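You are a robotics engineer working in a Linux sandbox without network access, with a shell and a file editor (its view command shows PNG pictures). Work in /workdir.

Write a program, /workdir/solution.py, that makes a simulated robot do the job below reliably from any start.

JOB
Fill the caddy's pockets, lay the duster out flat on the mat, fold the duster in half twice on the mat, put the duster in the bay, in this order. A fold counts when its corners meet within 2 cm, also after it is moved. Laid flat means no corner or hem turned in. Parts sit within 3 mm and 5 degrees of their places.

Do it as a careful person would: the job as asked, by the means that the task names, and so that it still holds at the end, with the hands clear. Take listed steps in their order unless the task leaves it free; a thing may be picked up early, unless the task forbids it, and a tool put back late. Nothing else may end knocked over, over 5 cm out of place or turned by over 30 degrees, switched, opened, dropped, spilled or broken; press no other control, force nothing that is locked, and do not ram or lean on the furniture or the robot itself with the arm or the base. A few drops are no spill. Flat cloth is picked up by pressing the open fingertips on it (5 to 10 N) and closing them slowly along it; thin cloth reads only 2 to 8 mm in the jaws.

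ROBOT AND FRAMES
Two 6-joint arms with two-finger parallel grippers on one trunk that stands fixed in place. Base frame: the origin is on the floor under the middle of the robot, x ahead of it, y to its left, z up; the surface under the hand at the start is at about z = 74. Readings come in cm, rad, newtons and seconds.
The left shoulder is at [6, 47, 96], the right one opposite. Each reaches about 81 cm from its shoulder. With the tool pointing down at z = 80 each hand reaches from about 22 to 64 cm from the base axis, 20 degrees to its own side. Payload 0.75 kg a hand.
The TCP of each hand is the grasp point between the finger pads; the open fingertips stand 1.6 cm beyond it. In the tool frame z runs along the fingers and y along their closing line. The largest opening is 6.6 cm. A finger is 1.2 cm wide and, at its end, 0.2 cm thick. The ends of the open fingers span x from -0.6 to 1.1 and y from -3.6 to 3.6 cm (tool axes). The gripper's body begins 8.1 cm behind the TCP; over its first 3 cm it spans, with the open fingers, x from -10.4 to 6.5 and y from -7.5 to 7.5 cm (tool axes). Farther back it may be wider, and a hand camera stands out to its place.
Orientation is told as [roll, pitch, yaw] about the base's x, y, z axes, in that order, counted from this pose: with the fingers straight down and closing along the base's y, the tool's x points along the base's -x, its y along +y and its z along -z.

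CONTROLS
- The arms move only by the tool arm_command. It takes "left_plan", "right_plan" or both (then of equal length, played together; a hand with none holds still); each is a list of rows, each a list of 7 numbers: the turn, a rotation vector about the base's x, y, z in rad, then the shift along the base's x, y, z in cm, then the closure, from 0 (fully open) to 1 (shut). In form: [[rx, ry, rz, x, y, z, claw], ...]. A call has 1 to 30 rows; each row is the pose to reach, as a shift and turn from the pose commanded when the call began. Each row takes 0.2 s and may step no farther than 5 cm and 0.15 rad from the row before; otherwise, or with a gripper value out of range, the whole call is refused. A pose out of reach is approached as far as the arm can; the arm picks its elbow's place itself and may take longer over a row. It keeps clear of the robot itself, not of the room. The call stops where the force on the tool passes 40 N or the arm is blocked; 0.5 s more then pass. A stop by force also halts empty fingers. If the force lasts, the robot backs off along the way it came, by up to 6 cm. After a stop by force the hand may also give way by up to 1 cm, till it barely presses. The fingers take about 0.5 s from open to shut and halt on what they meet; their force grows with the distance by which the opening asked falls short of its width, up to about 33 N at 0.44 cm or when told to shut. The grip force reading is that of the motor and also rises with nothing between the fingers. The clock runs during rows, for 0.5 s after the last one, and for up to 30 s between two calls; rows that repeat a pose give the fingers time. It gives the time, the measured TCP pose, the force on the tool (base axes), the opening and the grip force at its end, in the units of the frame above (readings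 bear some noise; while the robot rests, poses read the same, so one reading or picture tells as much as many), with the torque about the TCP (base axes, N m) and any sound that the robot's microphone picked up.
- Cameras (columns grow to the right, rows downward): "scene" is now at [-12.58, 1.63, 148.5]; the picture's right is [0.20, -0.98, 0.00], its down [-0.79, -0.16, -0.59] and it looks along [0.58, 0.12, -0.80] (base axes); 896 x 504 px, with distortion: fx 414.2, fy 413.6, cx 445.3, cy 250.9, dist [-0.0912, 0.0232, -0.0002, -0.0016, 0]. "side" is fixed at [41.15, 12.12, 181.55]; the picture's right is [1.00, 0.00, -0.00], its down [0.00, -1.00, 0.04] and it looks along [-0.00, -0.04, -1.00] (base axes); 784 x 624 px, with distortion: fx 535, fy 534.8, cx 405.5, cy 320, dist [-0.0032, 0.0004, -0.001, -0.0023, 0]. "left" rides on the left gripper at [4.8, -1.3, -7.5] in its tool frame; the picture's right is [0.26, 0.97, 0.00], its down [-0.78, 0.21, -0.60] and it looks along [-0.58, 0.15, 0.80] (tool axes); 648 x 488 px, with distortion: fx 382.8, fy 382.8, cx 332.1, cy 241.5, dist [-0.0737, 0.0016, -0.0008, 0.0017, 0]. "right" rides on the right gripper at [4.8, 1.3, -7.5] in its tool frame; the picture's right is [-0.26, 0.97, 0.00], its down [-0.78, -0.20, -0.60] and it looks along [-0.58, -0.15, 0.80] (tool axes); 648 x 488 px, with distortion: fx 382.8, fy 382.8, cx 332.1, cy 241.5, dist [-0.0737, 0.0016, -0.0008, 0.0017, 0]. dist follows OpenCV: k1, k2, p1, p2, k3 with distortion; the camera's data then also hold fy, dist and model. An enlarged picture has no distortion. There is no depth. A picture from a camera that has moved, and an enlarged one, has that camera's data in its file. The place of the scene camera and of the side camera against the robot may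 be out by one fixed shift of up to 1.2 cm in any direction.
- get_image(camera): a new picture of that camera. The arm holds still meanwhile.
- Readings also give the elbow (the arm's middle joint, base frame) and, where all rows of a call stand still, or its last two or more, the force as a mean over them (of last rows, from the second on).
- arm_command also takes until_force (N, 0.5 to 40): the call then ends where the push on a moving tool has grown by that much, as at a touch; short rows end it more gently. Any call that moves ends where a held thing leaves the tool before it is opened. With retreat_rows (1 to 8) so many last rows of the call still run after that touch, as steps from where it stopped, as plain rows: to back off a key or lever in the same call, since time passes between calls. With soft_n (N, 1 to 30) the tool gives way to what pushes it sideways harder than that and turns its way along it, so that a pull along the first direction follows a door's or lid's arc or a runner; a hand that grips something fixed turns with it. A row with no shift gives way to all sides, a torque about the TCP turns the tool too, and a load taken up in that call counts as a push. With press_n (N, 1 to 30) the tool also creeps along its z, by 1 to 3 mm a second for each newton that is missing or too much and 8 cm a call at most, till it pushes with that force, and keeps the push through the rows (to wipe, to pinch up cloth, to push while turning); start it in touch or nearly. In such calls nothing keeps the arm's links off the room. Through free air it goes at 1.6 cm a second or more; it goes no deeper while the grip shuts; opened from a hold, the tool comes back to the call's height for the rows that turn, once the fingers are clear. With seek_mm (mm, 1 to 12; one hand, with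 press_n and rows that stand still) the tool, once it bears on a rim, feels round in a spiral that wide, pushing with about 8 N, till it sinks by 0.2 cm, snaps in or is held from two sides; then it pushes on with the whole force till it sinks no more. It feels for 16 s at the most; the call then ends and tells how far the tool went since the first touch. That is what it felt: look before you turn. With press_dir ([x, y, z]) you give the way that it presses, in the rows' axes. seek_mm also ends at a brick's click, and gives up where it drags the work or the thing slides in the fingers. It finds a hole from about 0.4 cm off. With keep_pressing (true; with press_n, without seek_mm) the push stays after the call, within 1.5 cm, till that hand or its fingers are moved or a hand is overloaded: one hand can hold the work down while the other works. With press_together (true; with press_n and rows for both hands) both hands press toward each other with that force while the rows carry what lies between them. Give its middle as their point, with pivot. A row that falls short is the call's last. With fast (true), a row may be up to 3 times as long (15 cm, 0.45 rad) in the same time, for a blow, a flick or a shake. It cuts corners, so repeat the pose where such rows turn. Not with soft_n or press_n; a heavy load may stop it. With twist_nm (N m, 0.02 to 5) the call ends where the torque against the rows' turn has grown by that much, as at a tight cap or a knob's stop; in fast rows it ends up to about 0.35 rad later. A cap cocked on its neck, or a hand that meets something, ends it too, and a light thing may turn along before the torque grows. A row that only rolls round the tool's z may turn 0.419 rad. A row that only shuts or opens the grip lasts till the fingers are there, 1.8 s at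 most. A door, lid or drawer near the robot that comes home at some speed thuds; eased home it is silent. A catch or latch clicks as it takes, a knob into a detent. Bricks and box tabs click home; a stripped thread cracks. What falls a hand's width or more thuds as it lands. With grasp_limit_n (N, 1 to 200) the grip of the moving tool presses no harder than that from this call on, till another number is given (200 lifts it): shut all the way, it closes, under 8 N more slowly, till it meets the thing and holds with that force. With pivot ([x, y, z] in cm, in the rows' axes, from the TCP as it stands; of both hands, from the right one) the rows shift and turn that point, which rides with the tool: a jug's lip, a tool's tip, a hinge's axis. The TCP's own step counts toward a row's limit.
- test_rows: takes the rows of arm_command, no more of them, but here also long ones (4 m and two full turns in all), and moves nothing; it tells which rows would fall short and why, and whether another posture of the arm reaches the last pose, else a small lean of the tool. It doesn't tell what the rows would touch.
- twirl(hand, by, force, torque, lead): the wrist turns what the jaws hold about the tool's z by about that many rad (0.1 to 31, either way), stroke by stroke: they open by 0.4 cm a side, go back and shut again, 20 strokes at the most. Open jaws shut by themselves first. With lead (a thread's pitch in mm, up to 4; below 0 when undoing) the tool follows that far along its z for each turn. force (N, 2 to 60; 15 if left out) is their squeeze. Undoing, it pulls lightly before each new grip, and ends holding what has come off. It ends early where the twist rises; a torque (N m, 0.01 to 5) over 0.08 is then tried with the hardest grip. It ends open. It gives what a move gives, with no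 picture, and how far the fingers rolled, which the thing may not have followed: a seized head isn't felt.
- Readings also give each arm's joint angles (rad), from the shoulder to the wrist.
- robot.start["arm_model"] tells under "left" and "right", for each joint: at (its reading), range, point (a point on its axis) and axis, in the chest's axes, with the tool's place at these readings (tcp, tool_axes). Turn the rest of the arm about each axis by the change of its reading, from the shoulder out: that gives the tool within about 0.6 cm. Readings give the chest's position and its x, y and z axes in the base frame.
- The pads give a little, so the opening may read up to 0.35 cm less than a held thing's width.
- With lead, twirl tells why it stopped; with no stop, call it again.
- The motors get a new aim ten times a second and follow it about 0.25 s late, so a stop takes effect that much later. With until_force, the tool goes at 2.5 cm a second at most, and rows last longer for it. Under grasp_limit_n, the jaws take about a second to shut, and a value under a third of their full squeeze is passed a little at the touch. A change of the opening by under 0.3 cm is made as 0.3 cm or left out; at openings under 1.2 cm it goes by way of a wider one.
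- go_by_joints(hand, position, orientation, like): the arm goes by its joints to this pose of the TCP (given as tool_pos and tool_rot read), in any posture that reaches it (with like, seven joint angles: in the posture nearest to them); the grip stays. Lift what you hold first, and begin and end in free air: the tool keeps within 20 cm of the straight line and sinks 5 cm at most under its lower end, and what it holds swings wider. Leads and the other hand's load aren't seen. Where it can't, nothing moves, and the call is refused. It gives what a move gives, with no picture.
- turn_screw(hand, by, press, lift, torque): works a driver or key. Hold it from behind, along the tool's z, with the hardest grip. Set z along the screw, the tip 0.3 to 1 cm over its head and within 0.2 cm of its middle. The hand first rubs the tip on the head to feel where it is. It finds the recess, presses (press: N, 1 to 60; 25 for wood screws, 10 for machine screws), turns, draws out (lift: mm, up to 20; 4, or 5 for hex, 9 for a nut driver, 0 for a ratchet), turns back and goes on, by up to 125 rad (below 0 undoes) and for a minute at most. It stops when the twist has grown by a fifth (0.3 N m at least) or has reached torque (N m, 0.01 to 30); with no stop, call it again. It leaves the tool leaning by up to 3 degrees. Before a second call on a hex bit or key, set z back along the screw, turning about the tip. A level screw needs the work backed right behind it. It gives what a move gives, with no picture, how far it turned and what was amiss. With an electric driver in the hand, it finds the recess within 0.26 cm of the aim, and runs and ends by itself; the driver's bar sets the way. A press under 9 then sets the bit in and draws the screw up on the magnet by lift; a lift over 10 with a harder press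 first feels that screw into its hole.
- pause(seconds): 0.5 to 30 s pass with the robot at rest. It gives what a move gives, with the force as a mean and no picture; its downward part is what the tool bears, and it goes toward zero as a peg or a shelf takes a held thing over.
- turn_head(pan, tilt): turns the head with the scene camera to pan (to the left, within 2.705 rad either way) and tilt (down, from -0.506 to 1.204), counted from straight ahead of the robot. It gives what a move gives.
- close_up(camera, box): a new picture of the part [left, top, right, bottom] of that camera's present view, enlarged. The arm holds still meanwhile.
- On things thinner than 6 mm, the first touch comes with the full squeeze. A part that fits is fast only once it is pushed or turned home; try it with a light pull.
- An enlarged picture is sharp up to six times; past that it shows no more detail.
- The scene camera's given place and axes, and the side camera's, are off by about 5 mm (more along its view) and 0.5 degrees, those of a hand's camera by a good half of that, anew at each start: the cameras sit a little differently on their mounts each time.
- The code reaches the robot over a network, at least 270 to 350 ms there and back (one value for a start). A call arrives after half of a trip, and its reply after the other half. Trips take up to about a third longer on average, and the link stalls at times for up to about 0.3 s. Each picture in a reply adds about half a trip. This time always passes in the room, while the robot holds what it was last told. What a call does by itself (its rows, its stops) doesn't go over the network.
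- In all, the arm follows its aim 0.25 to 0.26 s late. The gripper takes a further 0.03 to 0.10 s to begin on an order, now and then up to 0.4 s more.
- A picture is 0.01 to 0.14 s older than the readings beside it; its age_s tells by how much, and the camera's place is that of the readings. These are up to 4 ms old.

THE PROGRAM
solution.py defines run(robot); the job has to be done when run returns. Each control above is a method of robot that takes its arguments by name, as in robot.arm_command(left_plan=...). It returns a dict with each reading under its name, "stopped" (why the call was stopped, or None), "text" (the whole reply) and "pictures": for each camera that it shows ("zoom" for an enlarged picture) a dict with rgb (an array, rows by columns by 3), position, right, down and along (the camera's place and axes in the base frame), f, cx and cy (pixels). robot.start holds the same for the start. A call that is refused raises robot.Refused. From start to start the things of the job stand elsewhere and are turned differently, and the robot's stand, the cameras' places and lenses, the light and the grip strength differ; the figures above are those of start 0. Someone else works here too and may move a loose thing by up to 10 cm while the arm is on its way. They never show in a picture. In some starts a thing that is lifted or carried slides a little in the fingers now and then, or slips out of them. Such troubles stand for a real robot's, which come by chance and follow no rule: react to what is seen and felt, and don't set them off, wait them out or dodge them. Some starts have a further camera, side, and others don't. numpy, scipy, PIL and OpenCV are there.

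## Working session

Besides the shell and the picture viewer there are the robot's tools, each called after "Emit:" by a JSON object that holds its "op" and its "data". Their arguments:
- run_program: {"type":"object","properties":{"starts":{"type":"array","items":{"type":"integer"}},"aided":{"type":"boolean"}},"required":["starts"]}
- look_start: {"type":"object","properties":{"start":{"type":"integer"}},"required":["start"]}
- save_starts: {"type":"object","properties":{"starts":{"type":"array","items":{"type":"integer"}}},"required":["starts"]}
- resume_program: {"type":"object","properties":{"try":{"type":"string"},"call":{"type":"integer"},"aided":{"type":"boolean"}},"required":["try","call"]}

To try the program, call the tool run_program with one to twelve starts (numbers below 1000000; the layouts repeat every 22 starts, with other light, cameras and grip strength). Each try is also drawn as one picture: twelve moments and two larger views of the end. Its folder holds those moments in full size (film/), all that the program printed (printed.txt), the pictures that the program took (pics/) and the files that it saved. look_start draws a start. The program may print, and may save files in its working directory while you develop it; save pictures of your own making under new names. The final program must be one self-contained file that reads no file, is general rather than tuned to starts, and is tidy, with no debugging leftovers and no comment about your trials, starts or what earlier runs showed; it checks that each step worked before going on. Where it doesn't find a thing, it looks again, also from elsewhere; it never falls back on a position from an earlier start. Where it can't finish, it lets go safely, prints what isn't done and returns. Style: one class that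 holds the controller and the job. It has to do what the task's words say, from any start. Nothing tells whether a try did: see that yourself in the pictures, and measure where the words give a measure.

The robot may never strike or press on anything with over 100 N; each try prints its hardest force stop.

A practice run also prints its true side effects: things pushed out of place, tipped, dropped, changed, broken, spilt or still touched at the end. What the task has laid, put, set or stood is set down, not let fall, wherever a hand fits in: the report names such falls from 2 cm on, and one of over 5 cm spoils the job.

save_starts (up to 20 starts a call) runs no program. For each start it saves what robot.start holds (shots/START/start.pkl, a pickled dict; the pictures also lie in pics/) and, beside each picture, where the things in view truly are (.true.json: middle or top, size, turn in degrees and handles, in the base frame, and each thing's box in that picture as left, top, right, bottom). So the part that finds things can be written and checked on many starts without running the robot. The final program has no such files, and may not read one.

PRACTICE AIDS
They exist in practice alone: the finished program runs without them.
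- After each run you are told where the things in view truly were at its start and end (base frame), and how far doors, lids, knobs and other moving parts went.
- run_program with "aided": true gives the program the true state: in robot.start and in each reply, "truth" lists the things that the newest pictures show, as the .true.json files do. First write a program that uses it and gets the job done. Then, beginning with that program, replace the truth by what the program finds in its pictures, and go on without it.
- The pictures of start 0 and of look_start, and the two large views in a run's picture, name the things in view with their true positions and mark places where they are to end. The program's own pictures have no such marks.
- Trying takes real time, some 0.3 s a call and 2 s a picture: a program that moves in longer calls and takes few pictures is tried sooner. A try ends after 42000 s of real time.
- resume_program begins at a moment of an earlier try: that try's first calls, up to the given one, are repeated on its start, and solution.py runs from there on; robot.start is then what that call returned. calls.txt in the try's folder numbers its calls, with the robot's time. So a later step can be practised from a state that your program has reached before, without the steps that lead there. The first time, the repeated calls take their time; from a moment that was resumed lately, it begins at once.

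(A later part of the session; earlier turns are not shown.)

```bash
cd /workdir; cat src/f_duster.py
```

```text
    # ------------------------------------------------------------ handling cloth

    def tip(self, hand):
        place, axes = self.pose(hand)
        return place + tip_offset(axes)

    def is_clear(self, place, axes, gap):
        """Whether the gripper keeps off the table, the robot's deck and the back of the bench."""
        points = body(place, axes, gap)
        x, height = points[:, 0], points[:, 2] - TABLE
        base = min(norm(points[:, :2] - arm.shoulder[:2]).min() for arm in self.arms.values())
        return not (np.any(height[16:] < 0.7) or np.any((x < 18.3) & (height < 9.5)) or base < 11.8
                    or np.any((x > self.mat.centre[0] + 22 + 0.3 * height) & (height < 28)))

    def stance(self, hand, spot, yaw, lean=0.0, gap=4.5, roll=0.0):
        """A pose with the fingertips at the spot, leaning as near to the given angle as can be."""
        blocks = [block for block in self.blocks() if block[2] > FLOOR]
        for tried in sorted(np.arange(-0.5, 0.78, 0.06), key=lambda angle: abs(angle - lean)):
            pose = tip_pose(spot, tool_axes(yaw, tried, roll))
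            if reaches(self.arms[hand], *pose) and self.is_clear(*pose, gap) and clearance(body(*pose, gap), blocks) > 0.8:
                return pose
        return None

    def reaching(self, hand, spot, height, axes, ahead=(1.0, 0.0)):
        """A pose with the fingertips at the spot. As far as need be, they tip ahead or away from the shoulder."""
        spot = at_height(spot, height)
        out = unit((spot - self.arms[hand].shoulder)[:2])
        twist = wrap(heading(out) - heading(-across(axes[:2, 1])))
        for short, (tip, tilt, share) in product(np.arange(0, 30, 1.5), WAYS_TO_REACH):
            tipped = turn(level(-tilt * across(out))) @ turn(level(-tip * across(ahead))) @ about_z(share * twist) @ axes
            pose = tip_pose(spot - level(short * out), tipped)
            if reaches(self.arms[hand], *pose) and self.is_clear(*pose, 0.0):
                return pose
        return self.goal(hand)

    def carry(self, paths, speed=14.0, **options):
        """Lead the fingertips through waypoints (spot, height, axes)."""
        return self.travel({hand: [self.reaching(hand, *point) for point in path] for hand, path in paths.items()},
                           speed=speed, **options)

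    def lay_down(self, paths, speed=14.0):
        """Carry the fingertips down through waypoints, making up on the way for how high they really are."""
        for points in zip(*paths.values()):
            poses = {hand: self.reaching(hand, *point) for hand, point in zip(paths, points)}
            self.travel({hand: [(place + (self.goal(hand)[0] - self.pose(hand)[0]) * UP, axes)]
                         for hand, (place, axes) in poses.items()}, speed=speed)

    def correct(self, poses, deeper=0.0):
        """Add what the tools lack of these poses to their command."""
        paths = {}
        for hand, (place, axes) in poses.items():
            now, goal = self.pose(hand), self.goal(hand)
            paths[hand] = [(goal[0] + place - now[0] - deeper * UP, axes @ now[1].T @ goal[1])]
        self.travel(paths, speed=6, rest=1)

    def come_down(self, poses, gap, clear=8.0):
        """Bring open fingers over these poses, and gently down into them."""
        paths = {}
        for hand, (place, axes) in poses.items():
            start = self.goal(hand)[0]
            paths[hand] = [(np.r_[start[:2], max(start[2], place[2] + clear)],), (place + clear * UP, axes, gap),
                           (place + 1.5 * UP,)]
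        self.travel(paths, rest=1)
        self.correct(poses, -0.6)
        self.correct(poses)

    def gather(self, slides, stride=0.65, lead=0, **options):
        """Shut the fingers slowly along the cloth, while each hand slides as given, so many rows ahead of them."""
        paths = {}
        for hand, slide in slides.items():
            place, gap = self.goal(hand)[0], self.gap[hand]
            steps = [gap] * (4 if options else 1) + list(np.arange(gap - stride, 1.58, -stride)) + [1.3, 0.55, 0.0]
            paths[hand] = [(place + slide * (1 - later / gap), None, step)
                           for step, later in zip(steps, steps[lead:] + [0.0] * lead)]
        if not self.travel(paths, **options):
            self.travel({hand: [(None, None, 0.0)] for hand in slides}, rest=2)

    def holds_cloth(self, hand):
        return self.opening(hand) > 0.08

    def take_up(self, hands):
        """Raise a pinch a little, and grip anew where the fingers have jammed short of full force."""
        low = {hand: self.pose(hand)[0] for hand in hands}
        self.travel({hand: [(self.goal(hand)[0] + 2.8 * UP,)] for hand in hands}, speed=8, rest=1)
        for hand in hands:
            self.aim[hand][0][2] = self.reading(hand)[0][2] + 0.7
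        for _ in range(3):
            weak = [hand for hand in hands if self.holds_cloth(hand) and self.state[hand + "_grasp_force"] < 12]
            if not weak:
                break
            self.travel({hand: [(low[hand] + 0.3 * UP,), (), (None, None, 1.3), (None, None, 0.0), self.goal(hand)]
                         for hand in weak}, rest=1)

    def pinch(self, poses, gap=4.5, inward=None):
        """Press the open fingertips on the cloth and pinch it up. True if every hand has it.

        Of two hands, each keeps its inner finger still, so that they don't pull against one another.
        A hand that comes up empty tries again, harder, and a little nearer to the inward point.
        """
        middle, empty = np.mean([place for place, _ in poses.values()], 0), dict(poses)
        for force in (4, 7, 9):
            self.come_down(empty, gap)
            self.gather({hand: level(axes[:, 1]) * (axes[:, 1] @ unit(level(middle - place))) * (gap / 2 - 0.1)
                         for hand, (place, axes) in empty.items()}, **pressing(force))
            self.take_up(empty)
            empty = {hand: (place if inward is None else place + level(unit(inward - place[:2])), axes)
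                     for hand, (place, axes) in empty.items() if not self.holds_cloth(hand)}
            if not empty:
                break
        return all(map(self.holds_cloth, poses))

    def straddle(self, poses, gap=5.0, clear=6.0):
        """Shut the fingers on what stands up between them, without pressing on the cloth below."""
        self.come_down(poses, gap, clear)
        self.gather({hand: 0.0 for hand in poses})
        self.take_up(poses)

    def lift_off(self, *hands):
        """Take hands that have been pressing straight up from where they have got to."""
        for hand in hands:
            self.aim[hand] = self.reading(hand)
        self.park(*hands)

    def draw_along(self, hand, spot, shift, floor=0.0):
        """Press the shut fingers on the cloth and draw it along as it lies. False if that is out of reach."""
        shoulder = self.arms[hand].shoulder[:2]
        farthest = max((spot, spot + shift), key=lambda point: norm(point - shoulder))
        pose = self.stance(hand, at_height(farthest, floor + 0.4), heading(farthest - shoulder), gap=0.0)
        if pose is None:
            return False
        self.come_down({hand: (pose[0] + level(spot - farthest), pose[1])}, 0.0, 5.0)
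        self.travel({hand: [(), (), (), (self.goal(hand)[0] + level(shift + 0.4 * unit(shift)),)]},
                    speed=7, rest=1, **pressing(3))
        self.lift_off(hand)
        return True

    def draw_right(self, shape, y):
        """Draw folded cloth to the right as it lies, till its middle is no farther left than this. Its new shape."""
        for _ in range(3):
            if shape is None or shape.centre[1] < y + 1.5:
                break
            spot = shape.corners[2:].mean(0) + 5 * across(toward(shape.yaw))
            any(self.draw_along(hand, spot, np.array([0, y - shape.centre[1]])) for hand in (RIGHT, LEFT))
            shape = self.see_shape()
        return shape

    def smooth_out(self, sweeps, further=0.0):
        """Set pinches down and open the fingers along the cloth, so that it lies flat again."""
        self.correct({hand: (self.pose(hand)[0] + (TABLE + 0.15 - self.tip(hand)[2]) * UP, self.pose(hand)[1])
                      for hand in sweeps}, 0.3)
        self.travel({hand: [(self.goal(hand)[0] + level(sweep), None, 4.5)] for hand, sweep in sweeps.items()}, rows=4, rest=1)
        if further:
            self.travel({hand: [(self.goal(hand)[0] + [0, further * SIDE[hand], 0],)] for hand in sweeps}, speed=6, rest=1)
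        self.park(*sweeps)

    def put_back(self, *hands):
        self.smooth_out({hand: np.zeros(2) for hand in hands})

    def let_go(self, hands, sweep):
        """Open the fingers and draw them out of a crease, tipping it over."""
        paths = {}
        for hand in hands:
            place = self.goal(hand)[0]
            paths[hand] = [(None, None, 2.0), (place + 1.3 * UP,), (place + np.r_[sweep, 1.8], None, 3.0),
                           (place + np.r_[1.2 * sweep, 7],)]
        self.travel(paths, speed=8)
        self.park(*hands)

    # ------------------------------------------------------------ opening the duster

    def see_duster(self):
        """The duster's outline and shape from an enlarged picture, looking round for it if need be."""
        bench, region = square(self.mat.centre, [25, 62]), square(self.work_centre(False), [25, 30])
        for _ in range(3):
            duster = find_duster(self.scene(at_height(region, 0.0)), bench)
            if duster and duster.whole:
                break
            duster = find_duster(self.scene(), bench)
            if duster:
                region = square(duster.centre, 27)
            else:
                self.park(*SIDE)
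        for hand, aside in product(SIDE, (10, 30)):
            if duster is None:
                view = self.look_down(hand, self.work_centre(False) + [0, aside * SIDE[hand]])
                duster = view and find_duster(view, bench)
        return duster

    def work_centre(self, on_mat=True):
        """The place for the open duster that both arms reach best: wholly on the mat, or anywhere near it."""
        room = np.full(2, MAT_HALF - CLOTH / 2 - 1.5) if on_mat else np.array([5.5, 14.0])
        return np.clip([43.5, 0.0], self.mat.centre - room, self.mat.centre + room)

    def pinch_near(self, hand, duster, tip, yaw, lean=0.0, within=1.5, room=0.95):
        """The best pinch at a tip of the outline, with both fingertips this far on the cloth, and its cost."""
        offsets = np.mgrid[-7:7.1:0.35, -7:7.1:0.35].reshape(2, -1).T
        middles = tip.spot + offsets[depth_in(duster.outline, tip.spot + offsets) > room + 0.3]
        parallax = np.clip(4 * tip.rough - 0.6, 0, 1.5) * unit(tip.spot - duster.view.place[:2])
        options = []
        for change in np.linspace(-within, within, 13):
            ends = square([0, 0], [0.6, 2.1], yaw + change)
            depth = depth_in(duster.outline, middles + np.vstack([ends, ends + parallax])[:, None]).min(0)
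            costs = norm(middles - tip.spot) + 6 * np.maximum(room - depth, 0)
            if len(costs):
                options.append((costs.min() + 3 * abs(change) / (1 + within), middles[costs.argmin()], yaw + change))
        for cost, middle, facing in sorted(options, key=lambda option: option[0]):
            pose = self.stance(hand, at_height(middle, 0.3), facing, lean)
            if pose:
                return Bag(pose=pose, cost=cost)
        return None

    def pinch_pair(self, duster, tips, **options):
        """Pinches for both hands at two tips, or None. They close along their line if there is room for it."""
        line = np.pi / 2 + wrap(heading(tips[LEFT].spot - tips[RIGHT].spot) - np.pi / 2)
        if abs(line - np.pi / 2) > 1.9:
            return None
        for facing, lean in ((False, 0.0), (True, 0.3), (True, 0.7)):
            grips = {hand: self.pinch_near(hand, duster, tips[hand], line - np.pi * ((hand == LEFT) if facing else 0.5),
                                           lean, **options) for hand in SIDE}
            if all(grips.values()):
                left, right = (grip.pose for grip in grips.values())
                if cdist(body(*left, 4.5), body(*right, 4.5)).min() > 3 and (facing or norm(left[0] - right[0]) > 21):
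                    return Bag(poses={LEFT: left, RIGHT: right}, facing=facing, costs=[grip.cost for grip in grips.values()])
        return None

    def hem_pinches(self, duster, shape):
        """Pinches on the near hem of a duster that is mostly open, just in from its corners, or None."""
        if duster.area < 0.76 * CLOTH ** 2 or shape.skew > 0.35 or shape.sides[1] < CLOTH - 3:
            return None
        tips = {}
        for hand, corner in ((LEFT, 1), (RIGHT, 2)):
            along = unit(shape.corners[3 - corner] - shape.corners[corner])
            axes = np.array([along, SIDE[hand] * across(along)])
            near = duster.outline[norm(duster.outline - shape.corners[corner]) < shape.blunt[corner] + 3]
            tips[hand] = Bag(spot=((near @ axes.T).min(0) + [3.3, 1.1]) @ axes, rough=0.0)
        return self.pinch_pair(duster, tips, within=0.4, room=0.3)

    def best_pair(self, duster, tips, whim):
        """The best two-handed pass that the arms can make, or None. With some whim it isn't always the same."""
        pairs = [(pair_merit(duster, a, b) + whim * self.dice.random(), a, b)
                 for a, b in permutations(tips, 2) if norm(a.spot - b.spot) > 14]
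        best = None
        for merit, a, b in sorted(pairs, key=lambda pair: -pair[0])[:24]:
            hold = self.pinch_pair(duster, {LEFT: a, RIGHT: b}) if best is None or merit > best.merit else None
            if hold:
                hold.merit = merit - 0.02 * sum(max(cost - 3.5, 0) for cost in hold.costs)
                hold.way = np.sign((duster.centre - a.spot) @ across(a.spot - b.spot))
                if best is None or hold.merit > best.merit:
                    best = hold
        return best

    def best_single(self, duster, tips):
        """The tip that is most likely a corner, as a hand and its pinch."""
        for tip in sorted(tips, key=lambda tip: -tip.odds - 0.02 * norm(tip.spot - duster.centre)):
            for hand in SIDE:
                grip = self.pinch_near(hand, duster, tip, heading(tip.spot - self.arms[hand].shoulder[:2]))
                if grip:
                    return hand, grip.pose
        return None

    def apart(self, hold, lines, roll=0.0):
        """Waypoints for both hands at the ends of level lines (centre, height, and heading if not along y)."""
        paths, lean = {hand: [] for hand in SIDE}, float(np.interp(hold.width, [12, 22], [0.75, 0.3]))
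        for (centre, height, *line), hand in product(lines, SIDE):
            line = line[0] if line else np.pi / 2
            axes = tool_axes(line - np.pi * (hand == LEFT), lean) if hold.facing else tool_axes(line - np.pi / 2)
< truncated lines 268-315 >
...      axes = tool_axes(heading(start - self.arms[hand].shoulder[:2]))
        self.carry({hand: [(self.tip(hand), 15.0, pose[1]), ((self.tip(hand)[:2] + start) / 2, 36.0, axes),
                           (start, 36.0, axes)]}, speed=16)
        self.lay_down({hand: [(start + part * (end - start), height, axes)
                              for part, height in ((0.5, 19.0), (0.9, 4.5), (1.0, 1.5))]})
        self.smooth_out({hand: 1.5 * unit(end - start)})
        self.laid = [end, end]

    def bend_back(self, shape, corner):
        """Grip a corner that stands up by its faces and bend it the other way, so that it stays flat."""
        inward, options = bisector(shape, corner), []
        spot = shape.corners[corner] + 1.9 * inward
        for hand, side in product(SIDE, (1, -1)):
            yaw, shoulder = heading(side * across(inward)), self.arms[hand].shoulder[:2]
            pose, twist = self.stance(hand, at_height(spot, 0.45), yaw, gap=5.0), abs(wrap(yaw - heading(spot - shoulder)))
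            if pose and twist < 2.2:
                options.append((twist + 3 * abs(pose[1][2, 0]) + 0.05 * norm(spot + 12 * inward - shoulder), hand, pose))
        if not options:
            return False
        _, hand, pose = min(options, key=itemgetter(0))
        self.straddle({hand: pose})
        if not self.holds_cloth(hand):
            self.park(hand)
            return True
        for stroke in (((2, 6), (8, 6), (12, 2), (13, 0.7)), ((9, 5), (3, 4.5), (-0.5, 2), (-0.5, 0.8))):
            points = [(spot + reach * inward, height, pose[1]) for reach, height in stroke]
            self.carry({hand: points[:-1]}, speed=12)
            self.lay_down({hand: points[-1:]}, 6)
        self.let_go([hand], -1.5 * inward)
        return True

    def tug(self, shape):
        """Draw out a pleat that shortens one side of an otherwise open duster. False if there is none."""
        side = int(shape.sides.argmin())
        lack, ends = CLOTH - shape.sides[side], [side, (side + 1) % 4]
        if not 0.8 < lack < 5.5 or np.sort(shape.sides)[1] < CLOTH - 1.3 or shape.blunt.max() > 1.5:
            return False
        short, other = sorted(ends, key=lambda corner: norm(shape.corners[corner] - shape.corners[corner - 2]))
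        spot = shape.corners[short] + 2.8 * bisector(shape, short)
        shift = (lack + 0.3) * unit(shape.corners[short] - shape.corners[other])
        return self.draw_along(LEFT if spot[1] > 0 else RIGHT, spot, shift)

    def open_further(self, duster, passes):
        """One pass toward a flat duster, chosen by how it lies and by the passes before it. Its kind.

        A corner or hem that is tucked under stays so until the duster has been turned over.
        """
        shape, kinds = duster.shape, [kind for kind, _ in passes]
        corner = standing_corner(duster, shape)
        if corner is not None and "bend" not in kinds[-1:] and self.bend_back(shape, corner):
            return "bend"
        if "tug" not in kinds[-2:] and self.tug(shape):
            return "tug"
        circling = len(kinds) >= 9 and "rough" not in kinds[-9:]
        hold = None if circling or self.laid is None else self.hem_pinches(duster, shape)
        if hold:
            trailing = cdist(shape.corners, np.linspace(*self.laid, 20)).min(1) > 15
            spreads = [kind for kind in kinds if kind not in ("bend", "tug")]
            tucked = np.any(shape.blunt[trailing] > 1.15) and spreads[-1:] != ["turn"]
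            turning = tucked or spreads[-2:] == ["hem", "hem"]
            self.spread(duster, hold, 1 if turning else -1, not turning)
            return "turn" if turning else "hem"
        areas = [area for _, area in passes[-3:]]
        stuck = len(areas) == 3 and duster.area < min(areas[0] + 20, 0.7 * CLOTH ** 2) and "trail" not in kinds[-3:]
        tips = outline_tips(duster, self.laid)
        hold = None if stuck or self.laid is None else self.best_pair(duster, tips, 0.1 * min(kinds[-3:].count("rough"), 2))
        if hold:
            self.spread(duster, hold, hold.way, False)
            return "rough"
        single = self.best_single(duster, tips)
        if single:
            self.trail(duster, *single)
        return "trail"

    def draw_onto_mat(self, shape):
        """Draw the flat duster to its place by a spot near its leading hem, chosen so that it ends square."""
        rim = square([0, 0], CLOTH / 2 - 2.3)
        options = []
        for home in np.linspace(rim, np.roll(rim, -1, 0), 6, endpoint=False).reshape(-1, 2):
            arm = about_z(shape.yaw)[:2, :2] @ home
            shift = self.work_centre() + home - shape.centre - arm
            yaw = shape.yaw + across(arm) @ shift / (arm @ arm + 125 + norm(shift) * norm(arm) / 2)
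            options.append((10 * abs(yaw) - 3 * unit(arm) @ unit(shift), shape.centre + arm, shift))
        return any(self.draw_along(LEFT if spot[1] + shift[1] / 2 > 0 else RIGHT, spot, shift)
                   for _, spot, shift in sorted(options, key=itemgetter(0))[:6])

    def lay_flat(self):
        """Open the duster pass by pass till it lies flat on the mat. The pinches for its first fold, or None."""
        passes, draws = [], 0
        while self.time_spent() < 1:
            duster = self.see_duster()
            if duster is None:
                return None
            if is_flat(duster.shape):
                poses = self.first_fold_pinches(duster.shape)
                if poses:
                    return poses
                draws += 1
                if draws % 4 and self.draw_onto_mat(duster.shape):
                    continue
            passes.append((self.open_further(duster, passes), duster.area))
        return None

    def time_spent(self):
        return (time.monotonic() - self.began) / TIME_LIMIT

    # ------------------------------------------------------------ folding

    def is_on_mat(self, shape, over=0.5):
        return bool(np.abs((shape.corners - self.mat.centre) @ about_z(self.mat.yaw)[:2, :2]).max() < MAT_HALF + over)

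    def first_fold_pinches(self, shape):
        """Pinches at both ends of the flat duster's middle line, or None if it doesn't lie right."""
        if not self.is_on_mat(shape) or abs(shape.yaw) > 0.35:
            return None
        ends, yaws = middle_line(shape)
        poses = {hand: self.stance(hand, at_height(ends[hand] + 2.2 * toward(yaws[hand]), 0.3), yaws[hand], 0.3)
                 for hand in SIDE}
        return poses if all(poses.values()) else None

    def fold_lengthwise(self, poses):
        """Hang the duster from its middle line and lay it down with the crease toward the robot."""
        if not self.pinch(poses):
            self.put_back(*SIDE)
            return
        hold, end = Bag(facing=True), np.array([max(self.mat.centre[0] - 14, 34.0), self.work_centre()[1]])
        self.hang_between(hold, end + [19, 0], 15.5, speed=10, rest=3)
        self.lay_down(self.apart(hold, [(end + [back, 0], height)
                                        for back, height in ((14, 11.5), (8, 9.5), (1.5, 4.5), (0, 3.2), (0, 1.0))]), 10)
        self.let_go(SIDE, np.array([-3.5, 0]))
        self.laid = [end + [0, side * hold.width / 2] for side in (1, -1)]

    def grip_across(self, strip):
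        """Take the strip by its middle. True if the hand has both its layers.

        A pinch takes only the upper layer, except at the crease. So a ridge is raised there first;
        it runs across both layers, and the fingers then close on it at the strip's middle.
        """
        middle, crease = strip.corners.mean(0), strip.corners[1:3].mean(0) + 1.2 * toward(strip.yaw)
        crease = self.stance(RIGHT, at_height(crease, 0.3), strip.yaw, gap=WIDE_GAP)
        ridge = self.stance(RIGHT, at_height(middle, 0.45), strip.yaw)
        if not (crease and ridge and self.pinch({RIGHT: crease}, WIDE_GAP, middle)):
            self.park(RIGHT)
            return False
        self.travel({RIGHT: [(crease[0] + 4 * UP,), (crease[0] + 0.5 * UP,), (None, None, 2.0), (crease[0] + 6 * UP,)]}, speed=7)
        self.straddle({RIGHT: ridge}, 4.5, 5.0)
        if self.opening(RIGHT) < FOUR_PLIES:
            self.put_back(RIGHT)
            return False
        return True

    def lead(self, end, yaw, points, speed=10):
        """Lead a crease to the right, through points (distance before the end, height, roll)."""
        back = across(toward(yaw))
        self.lay_down({RIGHT: [(end + before * back, height, tool_axes(yaw, 0.0, roll), back)
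                               for before, height, roll in points]}, speed)

    def fold_across(self):
        """Hang the strip from its middle and lay it down with the new crease toward the caddy."""
        start, end = self.tip(RIGHT)[:2], np.maximum(self.mat.centre - [9.5, 12], [38, -18])
        self.carry({RIGHT: [(start, 11.0, self.goal(RIGHT)[1]), (end + [0, 22], 16.0, tool_axes(0.0), (0, 1))]}, speed=10, rest=3)
        self.lead(end, 0.0, ((19, 12.5, 0.18), (7, 8.5, 0.42), (1.5, 3.4, 0.6), (0, 1.2, 0.6)))
        self.let_go([RIGHT], np.array([0, -3.5]))
        self.laid = [end + [side * CLOTH / 4, 0] for side in (1, -1)]

    def see_shape(self):
        duster = self.see_duster()
        return duster and duster.shape

    def fold_strip(self, strip):
        """Bring the strip within the right hand's reach and fold it in half. False if it couldn't be gripped."""
        strip = self.draw_right(strip, -3.0)
        for _ in range(2):
            if not (strip and has_shape(strip, CLOTH / 2, CLOTH - 2.5, 4.0)):
                break
            if self.grip_across(strip):
                self.fold_across()
                return True
            strip = self.see_shape()
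        return False

    def is_neat(self, packet):
        """Whether the packet's corners meet. As time runs short, a worse packet is better than none."""
        return corner_gap(packet) < CORNER_GAP + 8 * max(self.time_spent() - 0.7, 0)

    def fold_twice(self):
        """Lay the duster flat and fold it, beginning anew where a fold goes wrong. The packet's shape, or None."""
        for poses in iter(self.lay_flat, None):
            self.fold_lengthwise(poses)
            strip = self.see_shape()
            if strip and is_strip(strip) and self.is_on_mat(strip) and self.fold_strip(strip):
                packet = self.see_shape()
                if self.is_neat(packet) and self.is_on_mat(packet, 1.5):
                    return packet
        return None

    # ------------------------------------------------------------ stowing

    def bay_centre(self):
        return placed(self.caddy, [BAY_MIDDLE, 0, 0])[:2]

    def scoop(self, packet):
        """Grip the packet at its last crease: one finger pins it while the other slides in. True with all layers."""
        gap, inward = 4.1, across(toward(packet.yaw))
        pose = self.stance(RIGHT, at_height(packet.corners[2:].mean(0) + 0.75 * inward, 0.4), packet.yaw, gap=gap, roll=0.05)
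        if pose is None:
            return False
        self.come_down({RIGHT: pose}, gap, 5.0)
        self.gather({RIGHT: level(gap / 2 * inward)}, 0.5, 1, **pressing(3))
        self.take_up([RIGHT])
        if self.opening(RIGHT) < FOUR_PLIES:
            self.lay_down({RIGHT: [(self.tip(RIGHT), 1.2, pose[1])]}, 6)
            self.let_go([RIGHT], -2.0 * inward)
            return False
        return True

    def lay_in_bay(self, packet):
        """Lead the packet low over the bench, so that its layers keep together, and into the bay."""
        yaw, start = heading(self.caddy[1][:, 0]), self.tip(RIGHT)[:2]
        end, back = self.bay_centre() + about_z(yaw)[:2, :2] @ [0.6, -5.7], across(toward(yaw))
        self.carry({RIGHT: [(start + [0.2 * (end[0] - start[0]), -3], 4.0, tool_axes(packet.yaw, 0.0, 0.3), back),
                            ([end[0], max(start[1] - 14, end[1] + 25)], 6.0, tool_axes(yaw, 0.0, 0.6), back)]}, speed=10)
        self.lay_down({RIGHT: [(end + before * back, height, tool_axes(yaw, 0.0, 0.6), back)
                               for before, height in ((20, 7.0), (8, 7.0), (2.5, 4.6), (0, 1.7))]}, 9)
        self.let_go([RIGHT], -2.0 * back)

    def see_in_bay(self):
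        """The shape of the duster in the bay as the hand's camera shows it, or None."""
        bay, yaw = self.bay_centre(), heading(self.caddy[1][:, 0])
        view = self.look_down(RIGHT, bay)
        duster = view and find_duster(view, square(bay + toward(yaw), BAY_HALF + 2, yaw), FLOOR + 0.4)
        return duster and duster.shape

    def settle_in_bay(self):
        """The packet's shape if it lies within the bay, else None. One that touches a wall is drawn off it first."""
        for over in (-0.2, 0.2, 0.5):
            packet = self.see_in_bay()
            if corner_gap(packet) == np.inf:
                break
            if (np.abs((packet.outline - self.bay_centre()) @ self.caddy[1][:2, :2]) - BAY_HALF).max() < over:
                return packet
            self.draw_along(RIGHT, packet.centre, self.bay_centre() - packet.centre, FLOOR)
        return None

    def stow(self, packet):
        """Put the packet in the bay. Its shape there, or None."""
        packet = self.draw_right(packet, 4.5)
        for _ in range(4):
            if corner_gap(packet) > 2 * CORNER_GAP and not self.is_neat(packet):
                break
            if self.locate_caddy() and self.scoop(packet):
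                self.lay_in_bay(packet)
                return self.settle_in_bay()
            packet = self.see_shape()
        return None

    # ------------------------------------------------------------ the whole job

    def prepare(self):
        """Level the scene camera and calibrate both arms on the mat."""
        self.park(LEFT, RIGHT)
        if not self.find_table():
            return False
        for hand in (RIGHT, LEFT):
            calibrated = self.calibrate(hand)
            self.park(hand)
            if not calibrated:
                return False
        return True

    def work(self):
        """Do the steps in their order. What is left undone, or None."""
        if not self.prepare():
            return "all of the job, as the mat wasn't seen well enough"
        if not self.fill_caddy():
            missing = ", ".join(part.name for part in PARTS if self.caddy is None or not self.is_seated(part))
            return f"filling the pockets ({missing}), and all the steps with the duster"
        for packet in iter(self.fold_twice, None):
            packet = self.stow(packet)
            if self.is_neat(packet):
                gap = corner_gap(packet)
                return f"a neat fold, as the corners seem to lie {gap:.1f} cm apart" if gap > CORNER_GAP else None
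        return "laying the duster flat, folding it twice and putting it in the bay"


def run(robot):
    job = CaddyJob(robot)
    undone_steps = job.work()
    job.park(LEFT, RIGHT)
    print(f"Not done: {undone_steps}." if undone_steps else "The job is done.")
```

```bash
cd /workdir; sed -n 262,320p src/f_duster.py; cat src/b_cloth.py
```

```text
    def apart(self, hold, lines, roll=0.0):
        """Waypoints for both hands at the ends of level lines (centre, height, and heading if not along y)."""
        paths, lean = {hand: [] for hand in SIDE}, float(np.interp(hold.width, [12, 22], [0.75, 0.3]))
        for (centre, height, *line), hand in product(lines, SIDE):
            line = line[0] if line else np.pi / 2
            axes = tool_axes(line - np.pi * (hand == LEFT), lean) if hold.facing else tool_axes(line - np.pi / 2)
            paths[hand].append((centre + SIDE[hand] * hold.width / 2 * toward(line), height, about_y(-roll) @ axes))
        return paths

    def hand_span(self):
        return float(norm(self.tip(LEFT) - self.tip(RIGHT)))

    def hang_between(self, hold, centre, height, **options):
        """Lift what both hands hold, and swing it square to the robot."""
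        left, right = self.tip(LEFT)[:2], self.tip(RIGHT)[:2]
        start, twist = (left + right) / 2, wrap(heading(left - right) - np.pi / 2)
        hold.width = self.hand_span() + 0.8
        self.carry(self.apart(hold, [(start + part ** 2 * (centre - start), part * height, np.pi / 2 + twist * (1 - part ** 2))
                                     for part in np.linspace(0.25, 1, 4)]), **options)

    def pull_taut(self, hold, centre, height):
        """Draw the hands apart till the cloth holds them back."""
        while hold.width < 42 and hold.width - self.hand_span() < 1.7 and all(map(self.holds_cloth, SIDE)):
            hold.width += 2.0
            self.carry(self.apart(hold, [(centre, height)]), rest=1)
        hold.width = self.hand_span() + 0.8

    def spread(self, duster, hold, way, on_mat):
        """Hang the duster between both hands and lay it down, moving this way along x."""
        if not self.pinch(hold.poses, 4.5 if hold.facing else 4.3, duster.centre):
            self.put_back(*SIDE)
            return
        way = np.array([way, 0])
        self.hang_between(hold, self.work_centre(False) - 8 * way, 30.0)
        self.pull_taut(hold, self.work_centre(False) - 8 * way, 30.0)
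        end = self.work_centre(on_mat) + (CLOTH / 2 - (6.0 if hold.facing else 1.8)) * way
        end[1] = max(end[1], self.mat.centre[1] - 25 + hold.width / 2)
        self.laid = [end + [0, side * hold.width / 2] for side in (1, -1)]
        self.carry(self.apart(hold, [(end - 31 * way, 28.0)]), rest=3)
        self.lay_down(self.apart(hold, [(end - 17 * way, 15.0), (end - 4.5 * way, 4.2)]))
        hold.width -= 0.0 if hold.facing else min(2.4, hold.width - 17.5)
        self.lay_down(self.apart(hold, [(end, 1.0)]))
        if hold.facing:
            self.smooth_out({hand: 2.6 * way for hand in SIDE})
        else:
            self.smooth_out({hand: 0.8 * way + [0, 2 * SIDE[hand]] for hand in SIDE}, 1.5)

    def trail(self, duster, hand, pose):
        """Hang the duster from one pinch, so that it untwists, and trail it across the bench."""
        if not self.pinch({hand: pose}, inward=duster.centre):
            self.park(hand)
            return
        start, end = self.work_centre(False) + {LEFT: [[1, -16], [-6, 22]], RIGHT: [[11, 14], [-10, -12]]}[hand]
        axes = tool_axes(heading(start - self.arms[hand].shoulder[:2]))
        self.carry({hand: [(self.tip(hand), 15.0, pose[1]), ((self.tip(hand)[:2] + start) / 2, 36.0, axes),
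                           (start, 36.0, axes)]}, speed=16)
        self.lay_down({hand: [(start + part * (end - start), height, axes)
                              for part, height in ((0.5, 19.0), (0.9, 4.5), (1.0, 1.5))]})
        self.smooth_out({hand: 1.5 * unit(end - start)})


# ---------------------------------------------------------------- the duster

CLOTH = 29.3
TIME_LIMIT = 36000.0
CORNER_GAP = 2.0
WIDE_GAP = 6.5
FOUR_PLIES = 0.28
OUTLINE_STEP = 0.25
WAYS_TO_REACH = sorted(product(0.075 * np.arange(-3, 11), np.arange(0, 1.1, 0.06), (0, 0.1, 0.25)),
                       key=lambda way: np.dot(np.abs(way), [0.45, 1, 3]))
CORNER_WEIGHTS = [4.0, 0.8, -0.9, -3.0, -2.0, 1.9, -3.2]


def pressing(force):
    """The options of a move that bears down on the cloth with this force."""
    return {"press_n": force, "press_dir": [0, 0, -1]}


def yellowness(view):
    red, green, blue = np.moveaxis(colours(view).smooth, -1, 0)
    return (np.minimum(red, green) - blue - 1.5 * np.maximum(0.68 * red - green, 0)) / (red + green + blue + 25)


def find_duster(view, region, height=0.2):
    """The largest yellow patch within these corners, as an even, counter-clockwise outline at this height."""
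    score = yellowness(view)
    inside = np.zeros(score.shape, np.uint8)
    rim = np.linspace(region, np.roll(region, -1, 0), 12, axis=1).reshape(-1, 2)
    cv2.fillPoly(inside, [project(view, at_height(rim, 1.0)).astype(np.int32)], 1)
    labels, count = ndimage.label((score > 0.095) & (inside > 0))
    if not count:
        return None
    patch = labels == np.bincount(labels[labels > 0]).argmax()
    mask = ndimage.binary_dilation(patch, iterations=4) & (score > 0.45 * np.median(score[patch]))
    pixels = max(cv2.findContours(mask.astype(np.uint8), cv2.RETR_EXTERNAL, cv2.CHAIN_APPROX_NONE)[0], key=len)[:, 0]
    spots = ndimage.gaussian_filter1d(on_level(view, pixels, height)[:, :2], 1.5, axis=0, mode="wrap")
    area = cv2.contourArea(spots.astype(np.float32), True)
    if abs(area) < 60:
        return None
    spots = np.vstack([spots, spots[:1]])[::int(np.sign(area))]
    run = np.r_[0, np.cumsum(norm(np.diff(spots, axis=0)))]
    outline = np.stack([np.interp(np.arange(0, run[-1], OUTLINE_STEP), run, row) for row in spots.T], -1)
    moments = cv2.moments(outline.astype(np.float32))
    return Bag(outline=outline, area=abs(area), view=view, whole=bool(in_picture(view, pixels).all()),
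               shape=fit_shape(outline), centre=np.array([moments["m10"], moments["m01"]]) / moments["m00"])


def depth_in(outline, points):
    """How far plane points lie inside an outline; below zero outside."""
    flat = np.reshape(points, (-1, 2))
    distances = cdist(flat, outline)
    nearest = distances.argmin(1)
    inward = across(np.roll(outline, -2, 0) - np.roll(outline, 2, 0))[nearest]
    return (distances.min(1) * np.sign(np.sum((flat - outline[nearest]) * inward, -1))).reshape(np.shape(points)[:-1])


def bends(outline, reach):
    """How far the outline turns left at each point, between chords of this length."""
    steps = int(round(reach / OUTLINE_STEP))
    before, after = outline - np.roll(outline, steps, 0), np.roll(outline, -steps, 0) - outline
    return np.arctan2(np.sum(across(before) * after, -1), np.sum(before * after, -1))


def bulge(outline, first, last):
    """How far the outline strays from its chord between two of its points."""
    run = np.roll(outline, -first, 0)[:(last - first) % len(outline) + 1]
    return float(np.abs((run - run[0]) @ across(unit(run[-1] - run[0]))).max())


def cloth_near(duster, spot, radius, step):
    """Pixels of the cloth round a spot, clear of its outline."""
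    offsets = np.mgrid[-radius:radius:step, -radius:radius:step].reshape(2, -1).T
    points = spot + offsets[norm(offsets) < radius]
    depth = depth_in(duster.outline, points)
    return project(duster.view, at_height(points[depth >= min(0.35, depth.max())], 0.2))


def lightness(view):
    smooth = colours(view).smooth
    return cv2.GaussianBlur(np.log(smooth[..., 0] + smooth[..., 1] + 10), (0, 0), 0.6)


def outline_tips(duster, laid):
    """The points of the outline, each with the odds that it is one of the duster's own corners.

    A corner is crisp and evenly lit, and lies far from where the duster was last held. The end of
    a fold is blunt, has a grey sheen, or has an inner edge running into it.
    """
    outline, light = duster.outline, lightness(duster.view)
    slope, yellow = np.hypot(*np.gradient(light)), yellowness(duster.view)
    whole = cloth_near(duster, duster.centre, 20, 0.7)
    plain_slope, plain_yellow = (np.median(sample(image, whole, 0)) for image in (slope, yellow))
    trailing = np.zeros(len(outline)) if laid is None else cdist(outline, np.linspace(*laid, 30)).min(1)
    fine, middle = bends(outline, 0.5), bends(outline, 2.0)
    sharp = bends(outline, 0.75) + middle
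    tips = []
    for index in np.nonzero((sharp == ndimage.maximum_filter1d(sharp, 19, mode="wrap")) & (middle > 0.5))[0]:
        close, wide = (cloth_near(duster, outline[index], radius, 0.2) for radius in (2.0, 4.0))
        rough = np.ptp(np.percentile(sample(light, wide, 0), [3, 97]))
        signs = [min(fine[index], 1.3), min(middle[index], 1.6),
                 np.log(np.percentile(sample(slope, close, 0), 97) / plain_slope + 0.01),
                 1 - np.percentile(sample(yellow, close, 0), 5) / plain_yellow, rough,
                 trailing[index] / max(trailing.max(), 1), 1]
        tips.append(Bag(index=int(index), spot=outline[index], rough=rough, signs=signs,
                        odds=float(1 / (1 + np.exp(-np.dot(CORNER_WEIGHTS, signs))))))
    return tips


def pair_merit(duster, a, b):
    """What a pass from two tips is worth: most when they are the ends of one hem."""
    length = norm(a.spot - b.spot)
    strays = min(bulge(duster.outline, a.index, b.index), bulge(duster.outline, b.index, a.index))
    hem = np.exp(-(strays / 2.0) ** 2) * min(length / 27, 1) ** 2 * (length < CLOTH + 2)
    both, neither = a.odds * b.odds, (1 - a.odds) * (1 - b.odds)
    return (both * (0.85 + 0.15 * hem if length < CLOTH + 2 else 0.55)
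            + (1 - both - neither) * (0.3 + 0.4 * hem) + neither * 0.15)


def fit_rectangle(outline):
    """The rectangle that follows most of an outline."""
    centre, size, angle = cv2.minAreaRect(outline.astype(np.float32))
    yaw = wrap(np.radians(angle), np.pi / 2)
    size = size if abs(wrap(np.radians(angle), np.pi)) <= np.pi / 4 else size[::-1]
    a = least_squares(lambda a: (np.abs((outline - a[:2]) @ about_z(a[4])[:2, :2]) - a[2:4]).max(1),
                      np.r_[centre, np.array(size) / 2, yaw], loss="soft_l1", f_scale=0.15).x
    return Bag(centre=a[:2], size=2 * a[2:4], yaw=a[4])


def fit_side(outline, start, end):
    """The line, as a point and a direction, that the outline follows midway between these two points."""
    along = (outline - start) @ unit(end - start) / norm(end - start)
    aside = (outline - start) @ across(unit(end - start))
    near = (np.abs(along - 0.5) < 0.34) & (np.abs(aside) < 4)
    if near.sum() >= 8:
        line = least_squares(lambda a: a[0] + a[1] * along[near] - aside[near], [0, 0], loss="soft_l1", f_scale=0.15).x
        start, end = np.array([start, end]) + np.cumsum(line)[:, None] * across(unit(end - start))
    return start, unit(end - start)


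def fit_shape(outline):
    """The four straight sides of an outline. Corners run far left, near left, near right, far right."""
    shape = fit_rectangle(outline)
    shape.outline = outline
    box = square(shape.centre, shape.size / 2, shape.yaw)
    lines = [fit_side(outline, *ends) for ends in zip(box, np.roll(box, -1, 0))]
    shape.corners = np.array([a + u * np.linalg.lstsq(np.stack([u, -v], 1), b - a, rcond=None)[0][0]
                              for (a, u), (b, v) in zip(lines[-1:] + lines[:-1], lines)])
    sides = np.roll(shape.corners, -1, 0) - shape.corners
    shape.sides, shape.blunt = norm(sides), cdist(shape.corners, outline).min(1)
    shape.skew = float(np.abs(np.sum(unit(sides) * unit(np.roll(sides, 1, 0)), 1)).max())
    shape.stray = float(np.abs(np.min([(outline - a) @ across(u) for a, u in lines], 0)).max())
    return shape


def has_shape(shape, depth, width, within):
    """Whether a shape is a whole rectangle of about this size along x and along y."""
    errors = np.r_[shape.sides - [depth, width, depth, width], shape.blunt, shape.stray, 7 * shape.skew]
    return bool(np.abs(errors).max() < within)


def is_flat(shape):
    return has_shape(shape, CLOTH, CLOTH, 1.15)


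def is_strip(shape):
    """Whether a shape is that of the duster with its halves square on one another, the crease toward the robot."""
    depths, lengths = shape.sides[::2], shape.sides[1::2]
    return bool(np.abs(depths - 14.15).max() < 1.15 and np.ptp(depths) < 0.95 and np.abs(lengths - 29.6).max() < 0.8
                and shape.blunt.max() < 1.2 and shape.stray < 1.3 and shape.skew < 0.09)


def corner_gap(packet):
    """About how far the packet's four corners lie apart, told by how far any of them sticks out."""
    if packet is None or not has_shape(packet, CLOTH / 2 + 0.5, CLOTH / 2 + 0.5, 3.2):
        return np.inf
    ends, shut = packet.corners[2:], packet.corners[2]
    points = (packet.outline - shut) @ np.array([across(unit(ends[1] - ends[0])), unit(ends.mean(0) - shut)]).T
    points = points[points.min(1) > 8]
    reach = points.max(0)
    return float(1.2 + 1.2 * np.maximum(reach - 14.5, 0).sum() + 0.5 * norm(points - reach).min())


def middle_line(shape):
    """For each hand, its end of the shape's middle line and the heading from there along it."""
    ends = {LEFT: shape.corners[:2].mean(0), RIGHT: shape.corners[2:].mean(0)}
    line = heading(ends[LEFT] - ends[RIGHT])
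    return ends, {LEFT: line - np.pi, RIGHT: line}


def bisector(shape, corner):
    """The way from a corner into the shape."""
    return unit(unit(np.roll(shape.corners, -corner, 0)[[1, -1]] - shape.corners[corner]).sum(0))


def standing_corner(duster, shape):
    """Which corner of an otherwise open duster stands up, as its shaded face shows, or None."""
    if np.abs(shape.sides - CLOTH).max() > 1.6 or np.sort(shape.blunt)[1] > 1.15:
        return None
    light = lightness(duster.view)
    plain = np.median(sample(light, cloth_near(duster, duster.centre, 20, 0.7), 0))
    for corner in np.argsort(-shape.blunt):
        near = cloth_near(duster, shape.corners[corner] + (shape.blunt[corner] + 0.8) * bisector(shape, corner), 2.6, 0.15)
        if 1.15 <= shape.blunt[corner] < 3.2 and np.percentile(sample(light, near, 0), 2) < plain - 0.08:
            return int(corner)
    return None
```

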